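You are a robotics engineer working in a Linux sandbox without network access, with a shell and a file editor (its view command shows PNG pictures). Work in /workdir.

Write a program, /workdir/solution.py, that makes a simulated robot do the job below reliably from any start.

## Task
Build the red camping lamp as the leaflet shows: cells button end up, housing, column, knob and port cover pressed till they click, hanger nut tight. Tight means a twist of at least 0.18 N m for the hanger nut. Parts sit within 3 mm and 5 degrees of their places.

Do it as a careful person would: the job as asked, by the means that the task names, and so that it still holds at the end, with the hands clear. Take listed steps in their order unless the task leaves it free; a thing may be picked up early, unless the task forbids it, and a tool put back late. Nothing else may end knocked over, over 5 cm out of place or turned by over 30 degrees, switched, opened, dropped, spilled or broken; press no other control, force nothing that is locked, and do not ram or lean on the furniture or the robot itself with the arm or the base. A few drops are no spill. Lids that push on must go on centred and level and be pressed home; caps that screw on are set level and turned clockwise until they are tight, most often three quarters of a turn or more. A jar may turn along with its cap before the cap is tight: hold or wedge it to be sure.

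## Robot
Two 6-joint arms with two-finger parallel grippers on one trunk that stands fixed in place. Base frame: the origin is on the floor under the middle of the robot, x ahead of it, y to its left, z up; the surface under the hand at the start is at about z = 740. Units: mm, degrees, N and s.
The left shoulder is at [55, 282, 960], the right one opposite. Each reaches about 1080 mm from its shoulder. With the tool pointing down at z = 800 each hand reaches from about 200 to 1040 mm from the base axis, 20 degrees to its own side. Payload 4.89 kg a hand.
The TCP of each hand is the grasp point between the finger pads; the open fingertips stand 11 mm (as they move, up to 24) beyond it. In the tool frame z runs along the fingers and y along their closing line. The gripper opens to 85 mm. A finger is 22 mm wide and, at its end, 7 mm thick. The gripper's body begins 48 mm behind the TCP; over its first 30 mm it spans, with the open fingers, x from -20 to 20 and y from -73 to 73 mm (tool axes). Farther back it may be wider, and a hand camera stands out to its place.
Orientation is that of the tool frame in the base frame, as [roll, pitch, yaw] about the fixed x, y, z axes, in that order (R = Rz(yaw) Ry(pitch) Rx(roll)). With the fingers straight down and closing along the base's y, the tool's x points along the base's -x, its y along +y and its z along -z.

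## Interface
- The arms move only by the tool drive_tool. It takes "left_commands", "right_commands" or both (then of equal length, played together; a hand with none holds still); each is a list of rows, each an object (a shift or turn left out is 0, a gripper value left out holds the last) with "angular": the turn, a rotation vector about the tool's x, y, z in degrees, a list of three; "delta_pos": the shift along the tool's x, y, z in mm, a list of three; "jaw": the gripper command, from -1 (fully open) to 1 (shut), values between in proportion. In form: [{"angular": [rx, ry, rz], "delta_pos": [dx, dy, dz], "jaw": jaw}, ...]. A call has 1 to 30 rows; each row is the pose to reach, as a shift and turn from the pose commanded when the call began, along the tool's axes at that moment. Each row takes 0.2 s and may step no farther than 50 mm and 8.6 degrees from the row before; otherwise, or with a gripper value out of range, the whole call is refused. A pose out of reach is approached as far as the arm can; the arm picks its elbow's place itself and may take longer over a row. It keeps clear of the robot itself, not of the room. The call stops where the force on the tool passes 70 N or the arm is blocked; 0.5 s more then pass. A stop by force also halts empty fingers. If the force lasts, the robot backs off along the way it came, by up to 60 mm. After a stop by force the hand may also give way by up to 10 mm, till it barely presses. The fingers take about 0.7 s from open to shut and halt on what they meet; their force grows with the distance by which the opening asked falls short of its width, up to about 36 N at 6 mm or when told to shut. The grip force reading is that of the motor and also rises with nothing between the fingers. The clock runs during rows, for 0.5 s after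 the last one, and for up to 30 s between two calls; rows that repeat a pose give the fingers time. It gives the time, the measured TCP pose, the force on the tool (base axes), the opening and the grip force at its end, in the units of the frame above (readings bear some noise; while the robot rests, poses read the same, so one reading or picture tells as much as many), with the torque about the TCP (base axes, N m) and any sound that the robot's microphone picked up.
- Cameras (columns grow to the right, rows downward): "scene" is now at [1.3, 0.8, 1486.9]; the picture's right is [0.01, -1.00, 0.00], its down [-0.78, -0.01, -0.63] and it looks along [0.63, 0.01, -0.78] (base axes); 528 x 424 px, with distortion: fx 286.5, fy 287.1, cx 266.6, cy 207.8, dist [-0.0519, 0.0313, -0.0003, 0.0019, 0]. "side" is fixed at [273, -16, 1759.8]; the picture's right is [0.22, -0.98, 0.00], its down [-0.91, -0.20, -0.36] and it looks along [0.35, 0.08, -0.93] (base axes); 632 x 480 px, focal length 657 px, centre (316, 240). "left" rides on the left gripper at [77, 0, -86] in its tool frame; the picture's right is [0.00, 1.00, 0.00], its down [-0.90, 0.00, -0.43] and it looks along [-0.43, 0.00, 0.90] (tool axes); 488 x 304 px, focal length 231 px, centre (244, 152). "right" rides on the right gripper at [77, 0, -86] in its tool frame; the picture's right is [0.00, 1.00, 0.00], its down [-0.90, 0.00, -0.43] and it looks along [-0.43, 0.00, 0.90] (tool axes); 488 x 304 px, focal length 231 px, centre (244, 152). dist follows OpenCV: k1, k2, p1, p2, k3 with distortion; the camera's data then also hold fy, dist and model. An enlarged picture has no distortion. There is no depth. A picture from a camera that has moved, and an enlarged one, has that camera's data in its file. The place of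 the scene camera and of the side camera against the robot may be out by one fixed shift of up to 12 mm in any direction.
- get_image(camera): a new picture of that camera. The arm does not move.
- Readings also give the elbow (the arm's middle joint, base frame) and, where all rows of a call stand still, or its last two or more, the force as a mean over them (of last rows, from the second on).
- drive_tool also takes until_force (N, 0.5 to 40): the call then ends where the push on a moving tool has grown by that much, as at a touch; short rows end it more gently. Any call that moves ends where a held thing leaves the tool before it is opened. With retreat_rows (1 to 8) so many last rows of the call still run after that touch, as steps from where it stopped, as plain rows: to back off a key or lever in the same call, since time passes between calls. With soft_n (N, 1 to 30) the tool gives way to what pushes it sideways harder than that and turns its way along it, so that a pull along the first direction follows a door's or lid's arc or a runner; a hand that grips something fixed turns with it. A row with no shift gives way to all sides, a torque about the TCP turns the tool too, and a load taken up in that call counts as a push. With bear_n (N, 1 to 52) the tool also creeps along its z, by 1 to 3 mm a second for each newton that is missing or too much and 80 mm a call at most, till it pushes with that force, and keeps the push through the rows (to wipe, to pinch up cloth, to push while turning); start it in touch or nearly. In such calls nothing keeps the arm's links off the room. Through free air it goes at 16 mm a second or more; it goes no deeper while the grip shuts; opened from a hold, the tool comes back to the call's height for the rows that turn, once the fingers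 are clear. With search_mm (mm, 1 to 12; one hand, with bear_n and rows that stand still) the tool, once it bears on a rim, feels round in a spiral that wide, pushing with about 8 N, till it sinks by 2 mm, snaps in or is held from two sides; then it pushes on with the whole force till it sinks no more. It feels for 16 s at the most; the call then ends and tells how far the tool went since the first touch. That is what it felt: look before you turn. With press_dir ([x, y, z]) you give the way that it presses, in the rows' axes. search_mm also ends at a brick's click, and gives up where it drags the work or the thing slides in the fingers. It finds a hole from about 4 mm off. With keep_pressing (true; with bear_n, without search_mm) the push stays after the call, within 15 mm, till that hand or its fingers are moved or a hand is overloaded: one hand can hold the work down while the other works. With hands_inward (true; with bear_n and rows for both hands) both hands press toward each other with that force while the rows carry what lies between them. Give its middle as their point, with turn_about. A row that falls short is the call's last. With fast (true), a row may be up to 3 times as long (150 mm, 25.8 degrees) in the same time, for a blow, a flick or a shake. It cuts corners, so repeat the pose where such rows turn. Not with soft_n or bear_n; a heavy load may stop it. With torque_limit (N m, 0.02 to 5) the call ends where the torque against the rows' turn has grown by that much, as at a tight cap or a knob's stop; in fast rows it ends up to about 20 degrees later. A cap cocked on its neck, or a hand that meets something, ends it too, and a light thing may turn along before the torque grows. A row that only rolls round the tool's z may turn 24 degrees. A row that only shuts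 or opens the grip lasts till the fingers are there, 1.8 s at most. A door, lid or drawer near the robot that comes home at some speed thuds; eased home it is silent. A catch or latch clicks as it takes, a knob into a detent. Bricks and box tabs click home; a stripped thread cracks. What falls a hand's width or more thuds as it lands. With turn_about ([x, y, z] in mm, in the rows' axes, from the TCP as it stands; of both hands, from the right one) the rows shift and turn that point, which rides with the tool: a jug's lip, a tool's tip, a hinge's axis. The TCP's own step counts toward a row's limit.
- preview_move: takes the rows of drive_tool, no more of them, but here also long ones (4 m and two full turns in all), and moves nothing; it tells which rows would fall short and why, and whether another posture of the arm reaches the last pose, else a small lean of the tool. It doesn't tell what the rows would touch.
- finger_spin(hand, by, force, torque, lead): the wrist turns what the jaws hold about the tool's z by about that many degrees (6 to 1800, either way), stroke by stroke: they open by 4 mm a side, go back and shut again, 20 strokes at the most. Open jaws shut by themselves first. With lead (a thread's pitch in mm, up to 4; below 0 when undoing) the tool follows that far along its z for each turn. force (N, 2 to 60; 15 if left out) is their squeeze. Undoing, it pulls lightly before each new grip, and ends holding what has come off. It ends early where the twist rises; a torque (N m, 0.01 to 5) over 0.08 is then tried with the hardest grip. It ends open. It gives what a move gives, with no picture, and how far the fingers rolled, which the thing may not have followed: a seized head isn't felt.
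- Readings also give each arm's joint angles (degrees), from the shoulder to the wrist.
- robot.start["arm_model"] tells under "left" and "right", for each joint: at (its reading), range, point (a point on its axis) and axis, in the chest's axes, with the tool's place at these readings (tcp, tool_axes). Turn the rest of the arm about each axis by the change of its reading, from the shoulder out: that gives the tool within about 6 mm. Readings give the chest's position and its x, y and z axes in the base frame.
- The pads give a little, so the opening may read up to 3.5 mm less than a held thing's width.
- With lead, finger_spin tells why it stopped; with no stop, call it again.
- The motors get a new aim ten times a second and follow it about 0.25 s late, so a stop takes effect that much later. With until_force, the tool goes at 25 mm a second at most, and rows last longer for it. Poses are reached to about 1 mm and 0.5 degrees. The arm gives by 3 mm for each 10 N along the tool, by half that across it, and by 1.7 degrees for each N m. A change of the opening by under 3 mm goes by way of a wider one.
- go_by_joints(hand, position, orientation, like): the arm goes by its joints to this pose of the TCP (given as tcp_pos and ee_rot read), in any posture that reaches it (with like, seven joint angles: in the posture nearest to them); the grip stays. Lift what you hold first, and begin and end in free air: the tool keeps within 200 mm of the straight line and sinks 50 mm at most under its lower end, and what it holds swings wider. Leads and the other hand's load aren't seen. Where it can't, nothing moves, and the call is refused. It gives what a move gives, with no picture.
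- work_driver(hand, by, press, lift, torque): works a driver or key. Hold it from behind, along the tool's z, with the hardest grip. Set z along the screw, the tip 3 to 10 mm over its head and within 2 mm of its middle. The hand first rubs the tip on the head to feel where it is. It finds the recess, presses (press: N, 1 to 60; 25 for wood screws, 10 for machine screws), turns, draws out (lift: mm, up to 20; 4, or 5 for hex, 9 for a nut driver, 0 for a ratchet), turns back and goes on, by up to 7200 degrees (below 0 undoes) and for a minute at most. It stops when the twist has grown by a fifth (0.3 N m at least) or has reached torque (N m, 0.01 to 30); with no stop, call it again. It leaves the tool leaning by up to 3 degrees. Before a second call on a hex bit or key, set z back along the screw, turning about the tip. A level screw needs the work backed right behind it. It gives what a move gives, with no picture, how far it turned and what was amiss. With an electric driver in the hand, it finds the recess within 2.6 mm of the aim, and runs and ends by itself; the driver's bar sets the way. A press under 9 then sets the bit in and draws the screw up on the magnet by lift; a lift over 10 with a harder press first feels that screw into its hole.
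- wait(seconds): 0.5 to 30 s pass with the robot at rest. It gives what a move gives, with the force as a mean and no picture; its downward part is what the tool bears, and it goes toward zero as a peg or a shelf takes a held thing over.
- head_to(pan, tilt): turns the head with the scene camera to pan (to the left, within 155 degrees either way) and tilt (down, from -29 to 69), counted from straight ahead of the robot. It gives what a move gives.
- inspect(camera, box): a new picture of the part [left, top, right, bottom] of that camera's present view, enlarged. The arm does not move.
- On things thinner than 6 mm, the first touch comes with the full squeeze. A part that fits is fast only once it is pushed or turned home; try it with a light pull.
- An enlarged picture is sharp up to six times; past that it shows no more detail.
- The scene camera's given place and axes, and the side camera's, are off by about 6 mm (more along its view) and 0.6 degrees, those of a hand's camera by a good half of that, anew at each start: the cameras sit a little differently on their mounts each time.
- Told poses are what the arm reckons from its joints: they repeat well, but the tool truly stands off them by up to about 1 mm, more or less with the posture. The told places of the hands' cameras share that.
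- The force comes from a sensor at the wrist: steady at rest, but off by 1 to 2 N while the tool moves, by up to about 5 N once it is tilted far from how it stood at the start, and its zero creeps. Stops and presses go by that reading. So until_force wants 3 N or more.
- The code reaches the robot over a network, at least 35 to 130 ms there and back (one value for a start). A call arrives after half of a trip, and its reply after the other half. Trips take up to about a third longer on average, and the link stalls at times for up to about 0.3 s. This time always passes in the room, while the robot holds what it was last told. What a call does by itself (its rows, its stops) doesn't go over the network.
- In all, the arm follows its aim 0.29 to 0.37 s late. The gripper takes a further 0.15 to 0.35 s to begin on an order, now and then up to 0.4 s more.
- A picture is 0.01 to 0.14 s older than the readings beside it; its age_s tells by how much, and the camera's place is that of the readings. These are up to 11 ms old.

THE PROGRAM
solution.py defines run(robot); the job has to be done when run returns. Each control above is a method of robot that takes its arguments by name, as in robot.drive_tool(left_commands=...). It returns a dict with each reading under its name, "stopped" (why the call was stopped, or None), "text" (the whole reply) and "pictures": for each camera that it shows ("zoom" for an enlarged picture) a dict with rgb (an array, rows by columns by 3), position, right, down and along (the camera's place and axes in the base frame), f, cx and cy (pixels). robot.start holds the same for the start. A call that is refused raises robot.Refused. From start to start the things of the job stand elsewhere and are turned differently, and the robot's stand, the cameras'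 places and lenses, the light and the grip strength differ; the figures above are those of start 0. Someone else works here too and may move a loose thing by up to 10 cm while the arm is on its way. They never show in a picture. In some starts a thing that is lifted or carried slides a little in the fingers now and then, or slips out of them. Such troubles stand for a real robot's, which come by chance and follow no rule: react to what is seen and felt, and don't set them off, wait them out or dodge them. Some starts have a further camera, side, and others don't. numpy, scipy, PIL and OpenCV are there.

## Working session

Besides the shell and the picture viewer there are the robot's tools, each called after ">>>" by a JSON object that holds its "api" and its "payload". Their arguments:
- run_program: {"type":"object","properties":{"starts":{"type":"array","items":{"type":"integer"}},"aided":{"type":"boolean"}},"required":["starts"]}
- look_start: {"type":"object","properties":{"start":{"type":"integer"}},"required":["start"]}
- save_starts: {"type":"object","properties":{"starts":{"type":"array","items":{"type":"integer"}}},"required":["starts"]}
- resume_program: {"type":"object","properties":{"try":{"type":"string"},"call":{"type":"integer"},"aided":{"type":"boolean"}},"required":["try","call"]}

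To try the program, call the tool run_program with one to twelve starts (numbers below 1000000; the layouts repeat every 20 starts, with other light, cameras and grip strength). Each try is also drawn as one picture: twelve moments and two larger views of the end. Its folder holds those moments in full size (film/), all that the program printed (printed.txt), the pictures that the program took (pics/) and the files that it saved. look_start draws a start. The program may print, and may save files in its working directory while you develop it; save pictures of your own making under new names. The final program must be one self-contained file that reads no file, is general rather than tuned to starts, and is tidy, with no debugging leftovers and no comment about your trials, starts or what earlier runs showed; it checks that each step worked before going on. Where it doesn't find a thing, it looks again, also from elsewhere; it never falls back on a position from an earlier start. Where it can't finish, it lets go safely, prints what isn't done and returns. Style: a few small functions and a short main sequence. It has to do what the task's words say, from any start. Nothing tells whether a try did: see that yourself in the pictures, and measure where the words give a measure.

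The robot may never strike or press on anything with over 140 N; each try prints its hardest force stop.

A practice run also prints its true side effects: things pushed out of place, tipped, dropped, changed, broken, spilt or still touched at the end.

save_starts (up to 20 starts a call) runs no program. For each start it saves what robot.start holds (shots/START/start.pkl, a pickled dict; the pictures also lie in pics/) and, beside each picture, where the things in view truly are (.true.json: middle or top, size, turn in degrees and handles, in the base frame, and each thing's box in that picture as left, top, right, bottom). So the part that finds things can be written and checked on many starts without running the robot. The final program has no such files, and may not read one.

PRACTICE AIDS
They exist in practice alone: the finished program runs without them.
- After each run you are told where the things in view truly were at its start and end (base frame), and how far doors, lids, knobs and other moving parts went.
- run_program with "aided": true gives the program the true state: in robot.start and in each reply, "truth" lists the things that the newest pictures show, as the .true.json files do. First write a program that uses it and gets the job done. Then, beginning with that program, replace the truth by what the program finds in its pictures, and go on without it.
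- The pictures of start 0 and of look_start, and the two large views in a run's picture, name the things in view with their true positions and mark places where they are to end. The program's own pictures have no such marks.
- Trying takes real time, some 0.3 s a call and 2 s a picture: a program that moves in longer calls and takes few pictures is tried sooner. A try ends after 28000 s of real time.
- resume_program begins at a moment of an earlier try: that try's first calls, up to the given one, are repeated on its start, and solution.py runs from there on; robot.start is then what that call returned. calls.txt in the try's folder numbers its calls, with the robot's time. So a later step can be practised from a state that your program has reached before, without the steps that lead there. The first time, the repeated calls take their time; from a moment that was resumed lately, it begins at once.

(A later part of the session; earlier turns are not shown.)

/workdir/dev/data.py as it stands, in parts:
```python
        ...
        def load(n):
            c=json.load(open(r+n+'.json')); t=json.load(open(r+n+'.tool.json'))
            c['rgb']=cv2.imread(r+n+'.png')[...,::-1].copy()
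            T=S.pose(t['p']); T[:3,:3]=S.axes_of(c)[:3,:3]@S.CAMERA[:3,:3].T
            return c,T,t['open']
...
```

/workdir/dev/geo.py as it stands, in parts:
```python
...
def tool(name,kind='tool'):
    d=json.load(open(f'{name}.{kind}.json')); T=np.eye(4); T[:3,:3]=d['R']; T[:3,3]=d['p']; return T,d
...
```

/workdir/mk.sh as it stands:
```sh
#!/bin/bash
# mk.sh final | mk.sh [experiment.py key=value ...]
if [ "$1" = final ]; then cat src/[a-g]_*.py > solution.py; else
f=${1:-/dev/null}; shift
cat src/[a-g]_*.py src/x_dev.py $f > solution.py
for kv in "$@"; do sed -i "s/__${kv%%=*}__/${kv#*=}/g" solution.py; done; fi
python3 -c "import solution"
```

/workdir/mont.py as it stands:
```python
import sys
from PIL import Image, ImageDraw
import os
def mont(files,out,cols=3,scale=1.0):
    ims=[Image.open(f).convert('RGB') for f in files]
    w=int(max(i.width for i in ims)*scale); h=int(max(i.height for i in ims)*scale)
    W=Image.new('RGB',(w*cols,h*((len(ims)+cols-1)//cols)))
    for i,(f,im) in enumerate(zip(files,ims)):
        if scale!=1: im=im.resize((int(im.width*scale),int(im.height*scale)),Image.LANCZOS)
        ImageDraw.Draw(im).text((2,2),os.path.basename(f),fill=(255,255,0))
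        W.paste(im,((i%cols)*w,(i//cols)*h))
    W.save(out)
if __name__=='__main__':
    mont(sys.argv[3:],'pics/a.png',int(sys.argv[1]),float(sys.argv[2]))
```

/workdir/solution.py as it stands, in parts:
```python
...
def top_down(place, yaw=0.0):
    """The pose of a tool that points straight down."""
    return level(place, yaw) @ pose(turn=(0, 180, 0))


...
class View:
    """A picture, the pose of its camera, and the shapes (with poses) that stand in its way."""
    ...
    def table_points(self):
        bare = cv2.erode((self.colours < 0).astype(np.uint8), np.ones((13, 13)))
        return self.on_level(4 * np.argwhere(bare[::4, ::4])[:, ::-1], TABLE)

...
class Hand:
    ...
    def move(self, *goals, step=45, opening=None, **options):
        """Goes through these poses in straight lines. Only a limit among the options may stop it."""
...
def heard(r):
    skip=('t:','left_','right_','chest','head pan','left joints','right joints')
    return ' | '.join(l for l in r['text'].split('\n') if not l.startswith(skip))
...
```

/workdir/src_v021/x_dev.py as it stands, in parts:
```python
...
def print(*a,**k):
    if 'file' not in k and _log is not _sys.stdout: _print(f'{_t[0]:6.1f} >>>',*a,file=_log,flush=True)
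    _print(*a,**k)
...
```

View /workdir/pics/a.png

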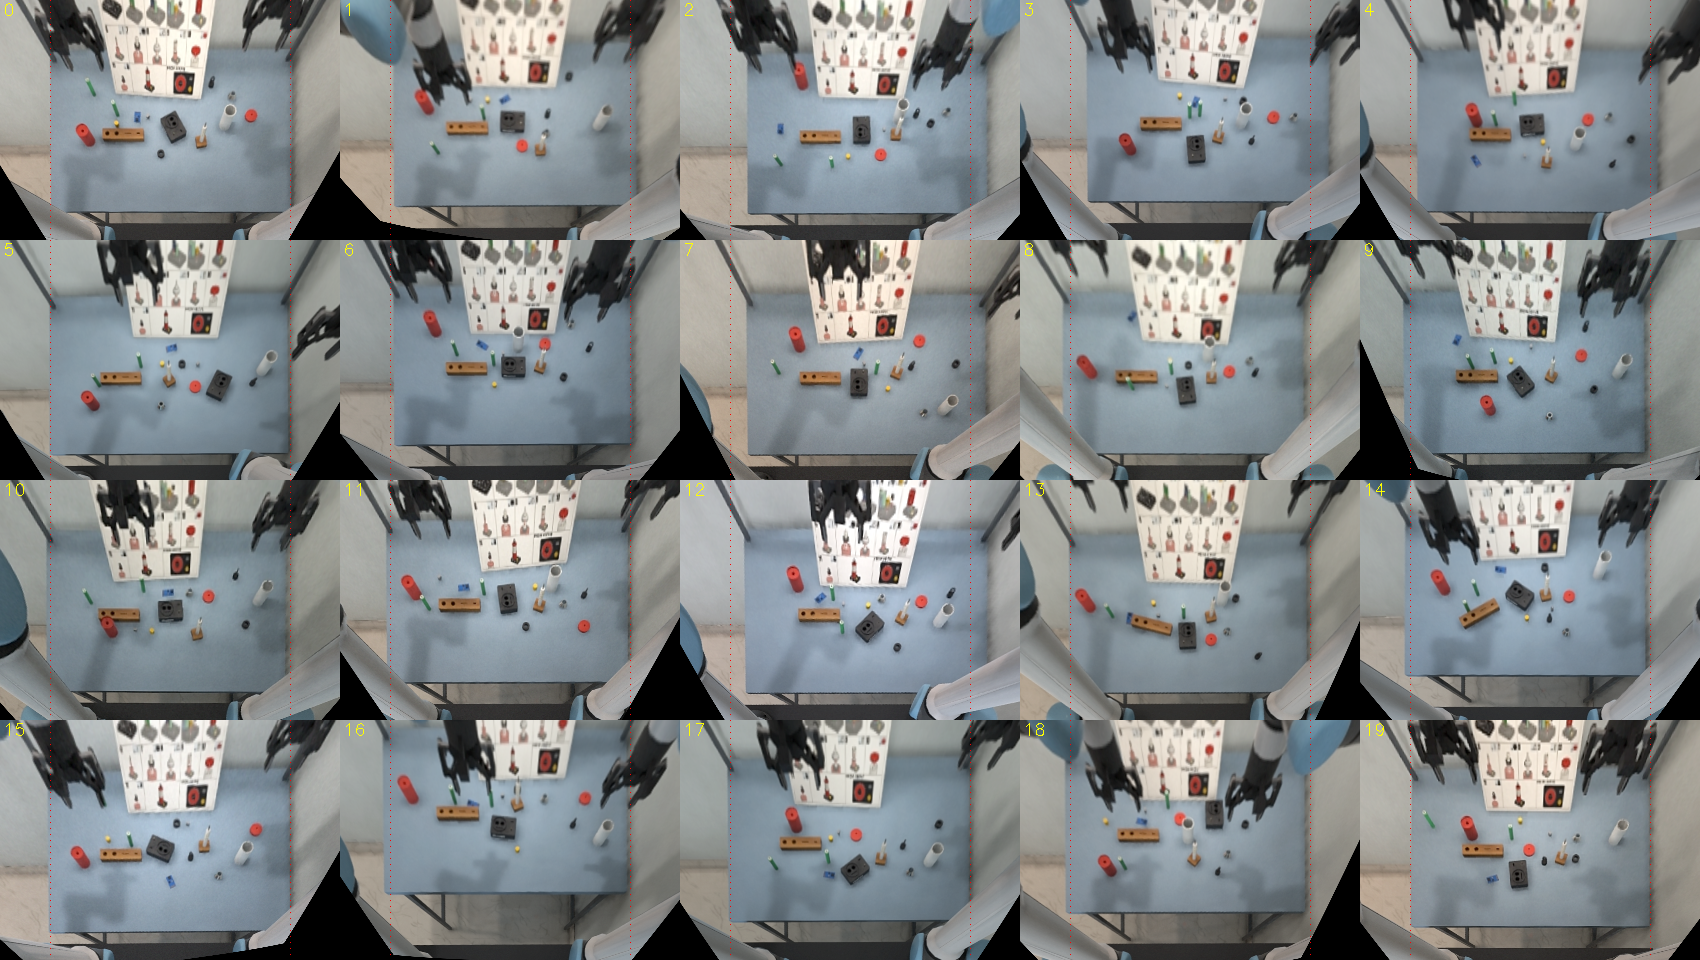

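```bash
cd /workdir && python3 - <<'E'
import pickle,numpy as np
for s in range(20):
    d=pickle.load(open(f'shots/{s}/start.pkl','rb'))
    print(s,*[f"{h[0]} {np.round(d[h+'_tcp_pos']).astype(int).tolist()} {np.round(d[h+'_joint angles']).astype(int).tolist()}" for h in('left','right')])
d=pickle.load(open('shots/5/start.pkl','rb'))
for k,v in d['arm_model']['right'].items(): print(k,np.round(v,2).tolist())
print(d['right_elbow'], d['right_ee_rot'])
E
```

```text
0 l [573, 266, 1042] [2, 5, 0, 99, 105, 90, 2] r [598, -242, 1066] [5, 9, 0, 92, 101, 90, 5]
1 l [534, 171, 1006] [13, 7, 0, 103, 110, 90, 13] r [621, -318, 1043] [-3, 10, 0, 94, 104, 90, -3]
2 l [524, 199, 1089] [10, 1, 0, 97, 98, 90, 10] r [574, -262, 1002] [3, 7, 0, 103, 111, 90, 3]
3 l [624, 180, 994] [10, 18, 0, 92, 109, 90, 10] r [607, -420, 1026] [-14, 8, 0, 99, 107, 90, -14]
4 l [628, 136, 1045] [14, 19, 0, 82, 101, 90, 14] r [558, -395, 1024] [-13, 1, 0, 107, 108, 90, -13]
5 l [554, 87, 1081] [21, 12, 0, 85, 98, 90, 21] r [400, -393, 1075] [-19, -25, 0, 119, 94, 90, -19]
6 l [574, 203, 1080] [9, 7, 0, 91, 99, 90, 9] r [515, -221, 1083] [8, -1, 0, 100, 99, 90, 8]
7 l [560, 22, 1090] [26, 18, 0, 76, 94, 90, 26] r [605, -503, 1012] [-23, 8, 0, 100, 109, 90, -23]
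8 l [697, 290, 1033] [0, 21, 0, 81, 102, 90, 0] r [698, -336, 1002] [-5, 21, 0, 86, 107, 90, -5]
9 l [682, 256, 1040] [3, 20, 0, 81, 101, 90, 3] r [519, -213, 1078] [9, 0, 0, 100, 100, 90, 9]
10 l [627, 113, 1018] [16, 21, 0, 83, 104, 90, 16] r [607, -316, 1021] [-3, 9, 0, 98, 107, 90, -4]
11 l [647, 241, 1017] [4, 17, 0, 89, 106, 90, 4] r [688, -393, 1028] [-10, 18, 0, 86, 104, 90, -10]
12 l [560, 13, 1071] [27, 20, 0, 78, 97, 90, 27] r [549, -491, 1065] [-24, -1, 0, 103, 102, 90, -24]
13 l [672, 243, 1063] [4, 18, 0, 80, 99, 90, 4] r [696, -348, 1035] [-6, 20, 0, 83, 102, 90, -6]
14 l [588, 214, 1011] [8, 11, 0, 98, 109, 90, 8] r [664, -287, 997] [0, 18, 0, 90, 109, 90, 0]
15 l [502, 250, 1067] [5, -4, 0, 105, 101, 90, 5] r [658, -340, 1021] [-5, 15, 0, 91, 106, 90, -5]
16 l [596, 110, 1017] [18, 18, 0, 88, 106, 90, 17] r [578, -354, 996] [-8, 5, 0, 106, 112, 90, -8]
17 l [543, 139, 1066] [16, 8, 0, 93, 101, 90, 16] r [655, -388, 1020] [-10, 14, 0, 92, 106, 90, -10]
18 l [571, 217, 992] [8, 9, 0, 102, 112, 90, 8] r [531, -179, 1000] [12, 6, 0, 105, 111, 90, 12]
19 l [588, 215, 1071] [8, 9, 0, 91, 100, 90, 8] r [528, -187, 1091] [12, 2, 0, 95, 98, 90, 12]
at [-18.69, -24.76, 0.0, 118.92, 94.14, 90.0, -18.7]
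range [[-170.0, 170.0], [-95.0, 112.0], [0.0, 0.0], [2.0, 164.0], [-66.0, 273.0], [-170.0, 170.0], [-175.0, 175.0]]
point [[60.0, -420.0, 0.0], [104.2, -289.3, 0.0], [104.2, -289.3, 0.0], [-106.4, -356.3, 385.9], [264.0, -481.6, 357.5], [304.7, -361.3, 357.5], [399.4, -393.3, 257.5]]
axis [[0.0, 0.0, 1.0], [0.32, 0.95, 0.0], [0.0, 0.0, 0.0], [0.32, 0.95, 0.0], [-0.32, -0.95, 0.0], [-0.95, 0.32, 0.0], [-0.0, 0.0, -1.0]]Traceback (most recent call last):
  File "<stdin>", line 6, in <module>
    return _wrapfunc(a, 'round', decimals=decimals, out=out)
    return _wrapit(obj, method, *args, **kwds)
    result = getattr(arr, method)(*args, **kwds)
numpy._core._exceptions._UFuncOutputCastingError: Cannot cast ufunc 'multiply' output from dtype('float64') to dtype('bool') with casting rule 'same_kind'
```

```bash
cd /workdir && python3 mont.py 3 1.0 runs/021_start45/film/00_0s.png runs/021_start45/film/07_242s.png runs/021_start45/film/10_518s.png; grep -n -E "^(2[3-9][0-9]) " runs/021_start45/calls.txt | awk '$2>410 && $2<426'
```

```text
230:230 411.6 s drive_tool
231:231 413.4 s drive_tool
232:232 413.5 s inspect
233:233 418.7 s drive_tool
234:234 421.1 s drive_tool
235:235 423.3 s drive_tool
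236:236 425.9 s drive_tool
```

View /workdir/pics/a.png

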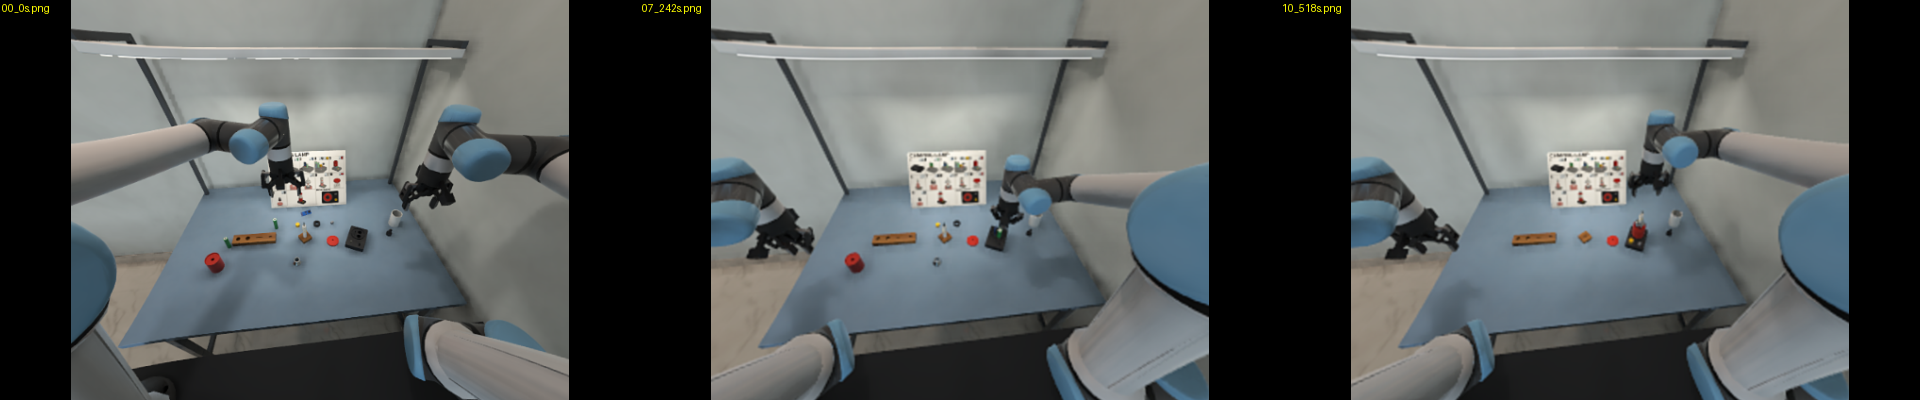

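```bash
cd /workdir && cat dev/data.py | head -30; sed -n 1,25p dev/c2.py; grep -E "plan (diffuser|hood|nut)|recognise (diffuser|hood)" runs/021_start56/log.txt | cut -c1-110
```

```text
"""Offline pictures with their truth."""
import sys,pickle,json,glob,os
sys.path[:0]=['/workdir']
import numpy as np,cv2
def build(S):
    sets={}
    for s in range(30,40):
        d=pickle.load(open(f'/workdir/runs/016_start{s}/data.pkl','rb')); sets[s]=d
    for s in range(20,30):
        r=f'/workdir/runs/006_start{s}/'
        def load(n):
            c=json.load(open(r+n+'.json')); t=json.load(open(r+n+'.tool.json'))
            c['rgb']=cv2.imread(r+n+'.png')[...,::-1].copy()
            T=S.pose(t['p']); T[:3,:3]=S.axes_of(c)[:3,:3]@S.CAMERA[:3,:3].T
            return c,T,t['open']
        mount={}
        for h in('left','right'):
            c,T,o=load('fing_'+h); v=S.View(c,T@S.CAMERA); sh=S.pads(o); sp=(-7,7,1)
            ch=S.coarse_fit(v,sh,T,v.camera,S.grid(x=sp,y=sp,z=(-6,6,2)),.5)
            seen,share=S.fit(v,sh,T,v.camera,(4,4,4,.3,.3,.3),ch); mount[h]=S.inv(seen)@v.camera
        views=[]
        for f in sorted(glob.glob(r+'sv_*.png')+glob.glob(r+'cl_*.png')):
            n=os.path.basename(f)[:-4]; c,T,o=load(n)
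            h=c.get('camera') or c.get('hand')
            if h not in mount: h='left' if ('left' in n or (n.startswith('cl') and T[1,3]>0)) else 'right'
            views.append(dict(tag=n if n.startswith('cl') else 'sv',hand=h,rgb=c['rgb'],f=c['f'],cx=c['cx'],cy=c['cy'],camera=T@mount[h],tool=T,opening=o))
        th=json.load(open(r+'things.json')); th=th if isinstance(th,list) else list(th.values())
        if not any(t['name']=='leaflet' for t in th):
            for f in glob.glob(f'/workdir/shots/{s-20}/pics/*.true.json'):
                l=[t for t in json.load(open(f))['things'] if t['name']=='leaflet']
import sys,time; sys.path[:0]=['/workdir/dev','/workdir']
import data,numpy as np,cv2,fake
from solution import *
from c1 import tpose
sets=data.sets()
TN={'base':'lamp base','first cell':'green cell','second cell':'green cell','board':'circuit board','knob':'yellow knob','housing':'red housing','column':'light column','ring':'cooling ring','cone':'reflector cone','diffuser':'white diffuser','hood':'red hood','nut':'hanger nut'}
if __name__=='__main__':
  for s in map(int,sys.argv[1:]):
    d=sets[s]; t0=time.time(); b=Bench(fake.Fake())
    views=[View(p,p['camera'],[(fingers(85),p['tool'])]) for p in d['views'] if p['tag']=='sv']
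    tb=np.vstack([v.table_points() for v in views]); [v.begin_search(tb) for v in views]
    line=[]
    for th in b.things:
        masks=[v.showing(th.colours) for v in views]; cl=[v.clear.copy() for v in views]; b.spot(views,th)
        if th.at is not None:
            new=[v.clear for v in views]
            for v,c in zip(views,cl): v.clear=c
            sc=likeness(views,masks,th.shape,th.at)
            for v,c in zip(views,new): v.clear=c
            if sc<.4: line.append(f'{th.name} s{sc:.2f}')
        if th.at is None: line.append(th.name+' NONE'); continue
        mid=th.middle
        t=min((t for t in d['truth'] if t['name']==TN.get(th.name,th.name)),key=lambda t:norm(np.array(t['centre'])-mid))
        T=tpose(t); e=norm((np.array(t['centre'])-mid)[:2]); tilt=th.at[2,2]-T[2,2]
        sym=min(th.symmetry,180); dy=0 if sym==ROUND or abs(tilt)>.3 else (turn_of(th.at@inv(T))[2]+sym/2)%sym-sym/2
 460.1   plan diffuser right None w 51.9 d 22.0 lean 0 cost -1.4 at [ 686. -439.  777.]
 464.5    recognise diffuser [ 685.82 -439.85  740.94] [0. 0. 0.] off [ 0.1 -1.2  0.9] 0.97 328
 493.6   plan hood right None w 57.9 d 6.0 lean 0 cost -0.4 at [ 887. -372.  746.]
 497.8    recognise hood [ 887.8  -373.21  740.57] [-0. -0. -0.] off [ 0.7 -0.7  0.6] 0.85 332
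 520.4   plan nut right None w 28.1 d 9.0 lean 0 cost -0.7 at [ 754. -312.  759.]
```

```bash
cd /workdir && cat > dev/t_edge2.py <<'E'
import sys; sys.path[:0]=['/workdir/dev','/workdir']
import data,numpy as np
from solution import *
sets=data.sets()
for s in range(20,40):
    views=[View(p,p['camera']) for p in sets[s]['views'] if p['tag']=='sv']
    tb=np.vstack([v.table_points() for v in views]); m=tb[(tb[:,0]>550)&(tb[:,0]<950)]
    ys=[t['centre'][1] for t in sets[s]['truth']]
    print(s-20,'y',m[:,1].min().round(),m[:,1].max().round(),'x max',np.percentile(tb[:,0],99.9).round(),'things y',min(ys),max(ys),'| stand',[t['centre'][:2] for t in sets[s]['truth'] if t['name']=='cell stand'])
E
python3 dev/t_edge2.py; cat > dev/e7.py <<'E'
def run(robot):
    r=robot.wait(seconds=.5); robot.start.update(r)
    robot.start.setdefault('arm_model',{'right':{'point':[[60,-420,0]]},'left':{'point':[[60,420,0]]}})
    h=Hand(robot,'right')
    print(h.tool[:3,3])
    for x,z in ((400,1000),(480,980),(560,980),(640,980),(640,1080),(640,900),(720,980),(800,980),(880,980)):
        h.move(top_down((x,-390,max(z,980)))); h.move(top_down((x,-390,z)))
        for y in range(-400,-500,-8):
            try: h.move(top_down((x,y,z)))
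            except Failed as e: pass
            if 'leant' in h.reply['text']: break
        T=h.tool; w=T[:2,3]-(60,-420); a=np.arctan2(w[1],w[0])-np.arcsin(133/norm(w)); L=np.sqrt(w@w-133**2)-100
        print(x,z,'tool',T[:3,3].round(),'w1',(np.array([60,-420])+L*np.array([np.cos(a),np.sin(a)])).round(),'elbow',h.reply['right_elbow'],heard(h.reply)[:60])
        h.move(top_down((x,-390,z))); h.move(top_down((x,-390,max(z,980))))
E
./mk.sh dev/e7.py
```

```text
0 y -576.0 605.0 x max 1019.0 things y -381.0 418.0 | stand [[605.0, 245.0]]
1 y -633.0 554.0 x max 1066.0 things y -446.0 390.0 | stand [[655.0, 195.0]]
2 y -682.0 506.0 x max 1018.0 things y -478.0 346.0 | stand [[605.0, 145.0]]
3 y -682.0 507.0 x max 1069.0 things y -504.0 298.0 | stand [[655.0, 145.0]]
4 y -632.0 555.0 x max 1018.0 things y -497.0 269.0 | stand [[605.0, 195.0]]
5 y -576.0 605.0 x max 1018.0 things y -455.0 386.0 | stand [[605.0, 245.0]]
6 y -632.0 555.0 x max 1067.0 things y -415.0 351.0 | stand [[655.0, 195.0]]
7 y -681.0 506.0 x max 1014.0 things y -529.0 354.0 | stand [[605.0, 145.0]]
8 y -577.0 605.0 x max 1019.0 things y -335.0 471.0 | stand [[605.0, 245.0]]
9 y -578.0 604.0 x max 1014.0 things y -449.0 346.0 | stand [[605.0, 245.0]]
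10 y -577.0 603.0 x max 1019.0 things y -446.0 389.0 | stand [[605.0, 245.0]]
11 y -576.0 604.0 x max 1066.0 things y -364.0 466.0 | stand [[655.0, 245.0]]
12 y -682.0 504.0 x max 1016.0 things y -494.0 252.0 | stand [[605.0, 145.0]]
13 y -576.0 605.0 x max 1018.0 things y -333.0 507.0 | stand [[565.0, 193.0]]
14 y -576.0 604.0 x max 1087.0 things y -349.0 415.0 | stand [[630.0, 239.0]]
15 y -575.0 602.0 x max 1016.0 things y -417.0 431.0 | stand [[605.0, 245.0]]
16 y -577.0 604.0 x max 1088.0 things y -441.0 469.0 | stand [[805.0, 245.0]]
17 y -575.0 604.0 x max 1069.0 things y -431.0 370.0 | stand [[655.0, 245.0]]
18 y -576.0 602.0 x max 1086.0 things y -282.0 407.0 | stand [[705.0, 245.0]]
19 y -574.0 606.0 x max 1068.0 things y -407.0 502.0 | stand [[655.0, 245.0]]
```

```bash
cd /workdir && wc -l src/*.py && cat mk.sh && cat dev/e7.py
```

```text
  169 src/a_geo.py
   99 src/b_parts.py
  242 src/c_see.py
  207 src/d_hand.py
  102 src/e_bench.py
  335 src/f_steps.py
   73 src/g_main.py
   59 src/x_dev.py
 1286 total
#!/bin/bash
# mk.sh final | mk.sh [experiment.py key=value ...]
if [ "$1" = final ]; then cat src/[a-g]_*.py > solution.py; else
f=${1:-/dev/null}; shift
cat src/[a-g]_*.py src/x_dev.py $f > solution.py
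for kv in "$@"; do sed -i "s/__${kv%%=*}__/${kv#*=}/g" solution.py; done; fi
python3 -c "import solution"
def run(robot):
    r=robot.wait(seconds=.5); robot.start.update(r)
    robot.start.setdefault('arm_model',{'right':{'point':[[60,-420,0]]},'left':{'point':[[60,420,0]]}})
    h=Hand(robot,'right')
    print(h.tool[:3,3])
    for x,z in ((400,1000),(480,980),(560,980),(640,980),(640,1080),(640,900),(720,980),(800,980),(880,980)):
        h.move(top_down((x,-390,max(z,980)))); h.move(top_down((x,-390,z)))
        for y in range(-400,-500,-8):
            try: h.move(top_down((x,y,z)))
            except Failed as e: pass
            if 'leant' in h.reply['text']: break
        T=h.tool; w=T[:2,3]-(60,-420); a=np.arctan2(w[1],w[0])-np.arcsin(133/norm(w)); L=np.sqrt(w@w-133**2)-100
        print(x,z,'tool',T[:3,3].round(),'w1',(np.array([60,-420])+L*np.array([np.cos(a),np.sin(a)])).round(),'elbow',h.reply['right_elbow'],heard(h.reply)[:60])
        h.move(top_down((x,-390,z))); h.move(top_down((x,-390,max(z,980))))
```

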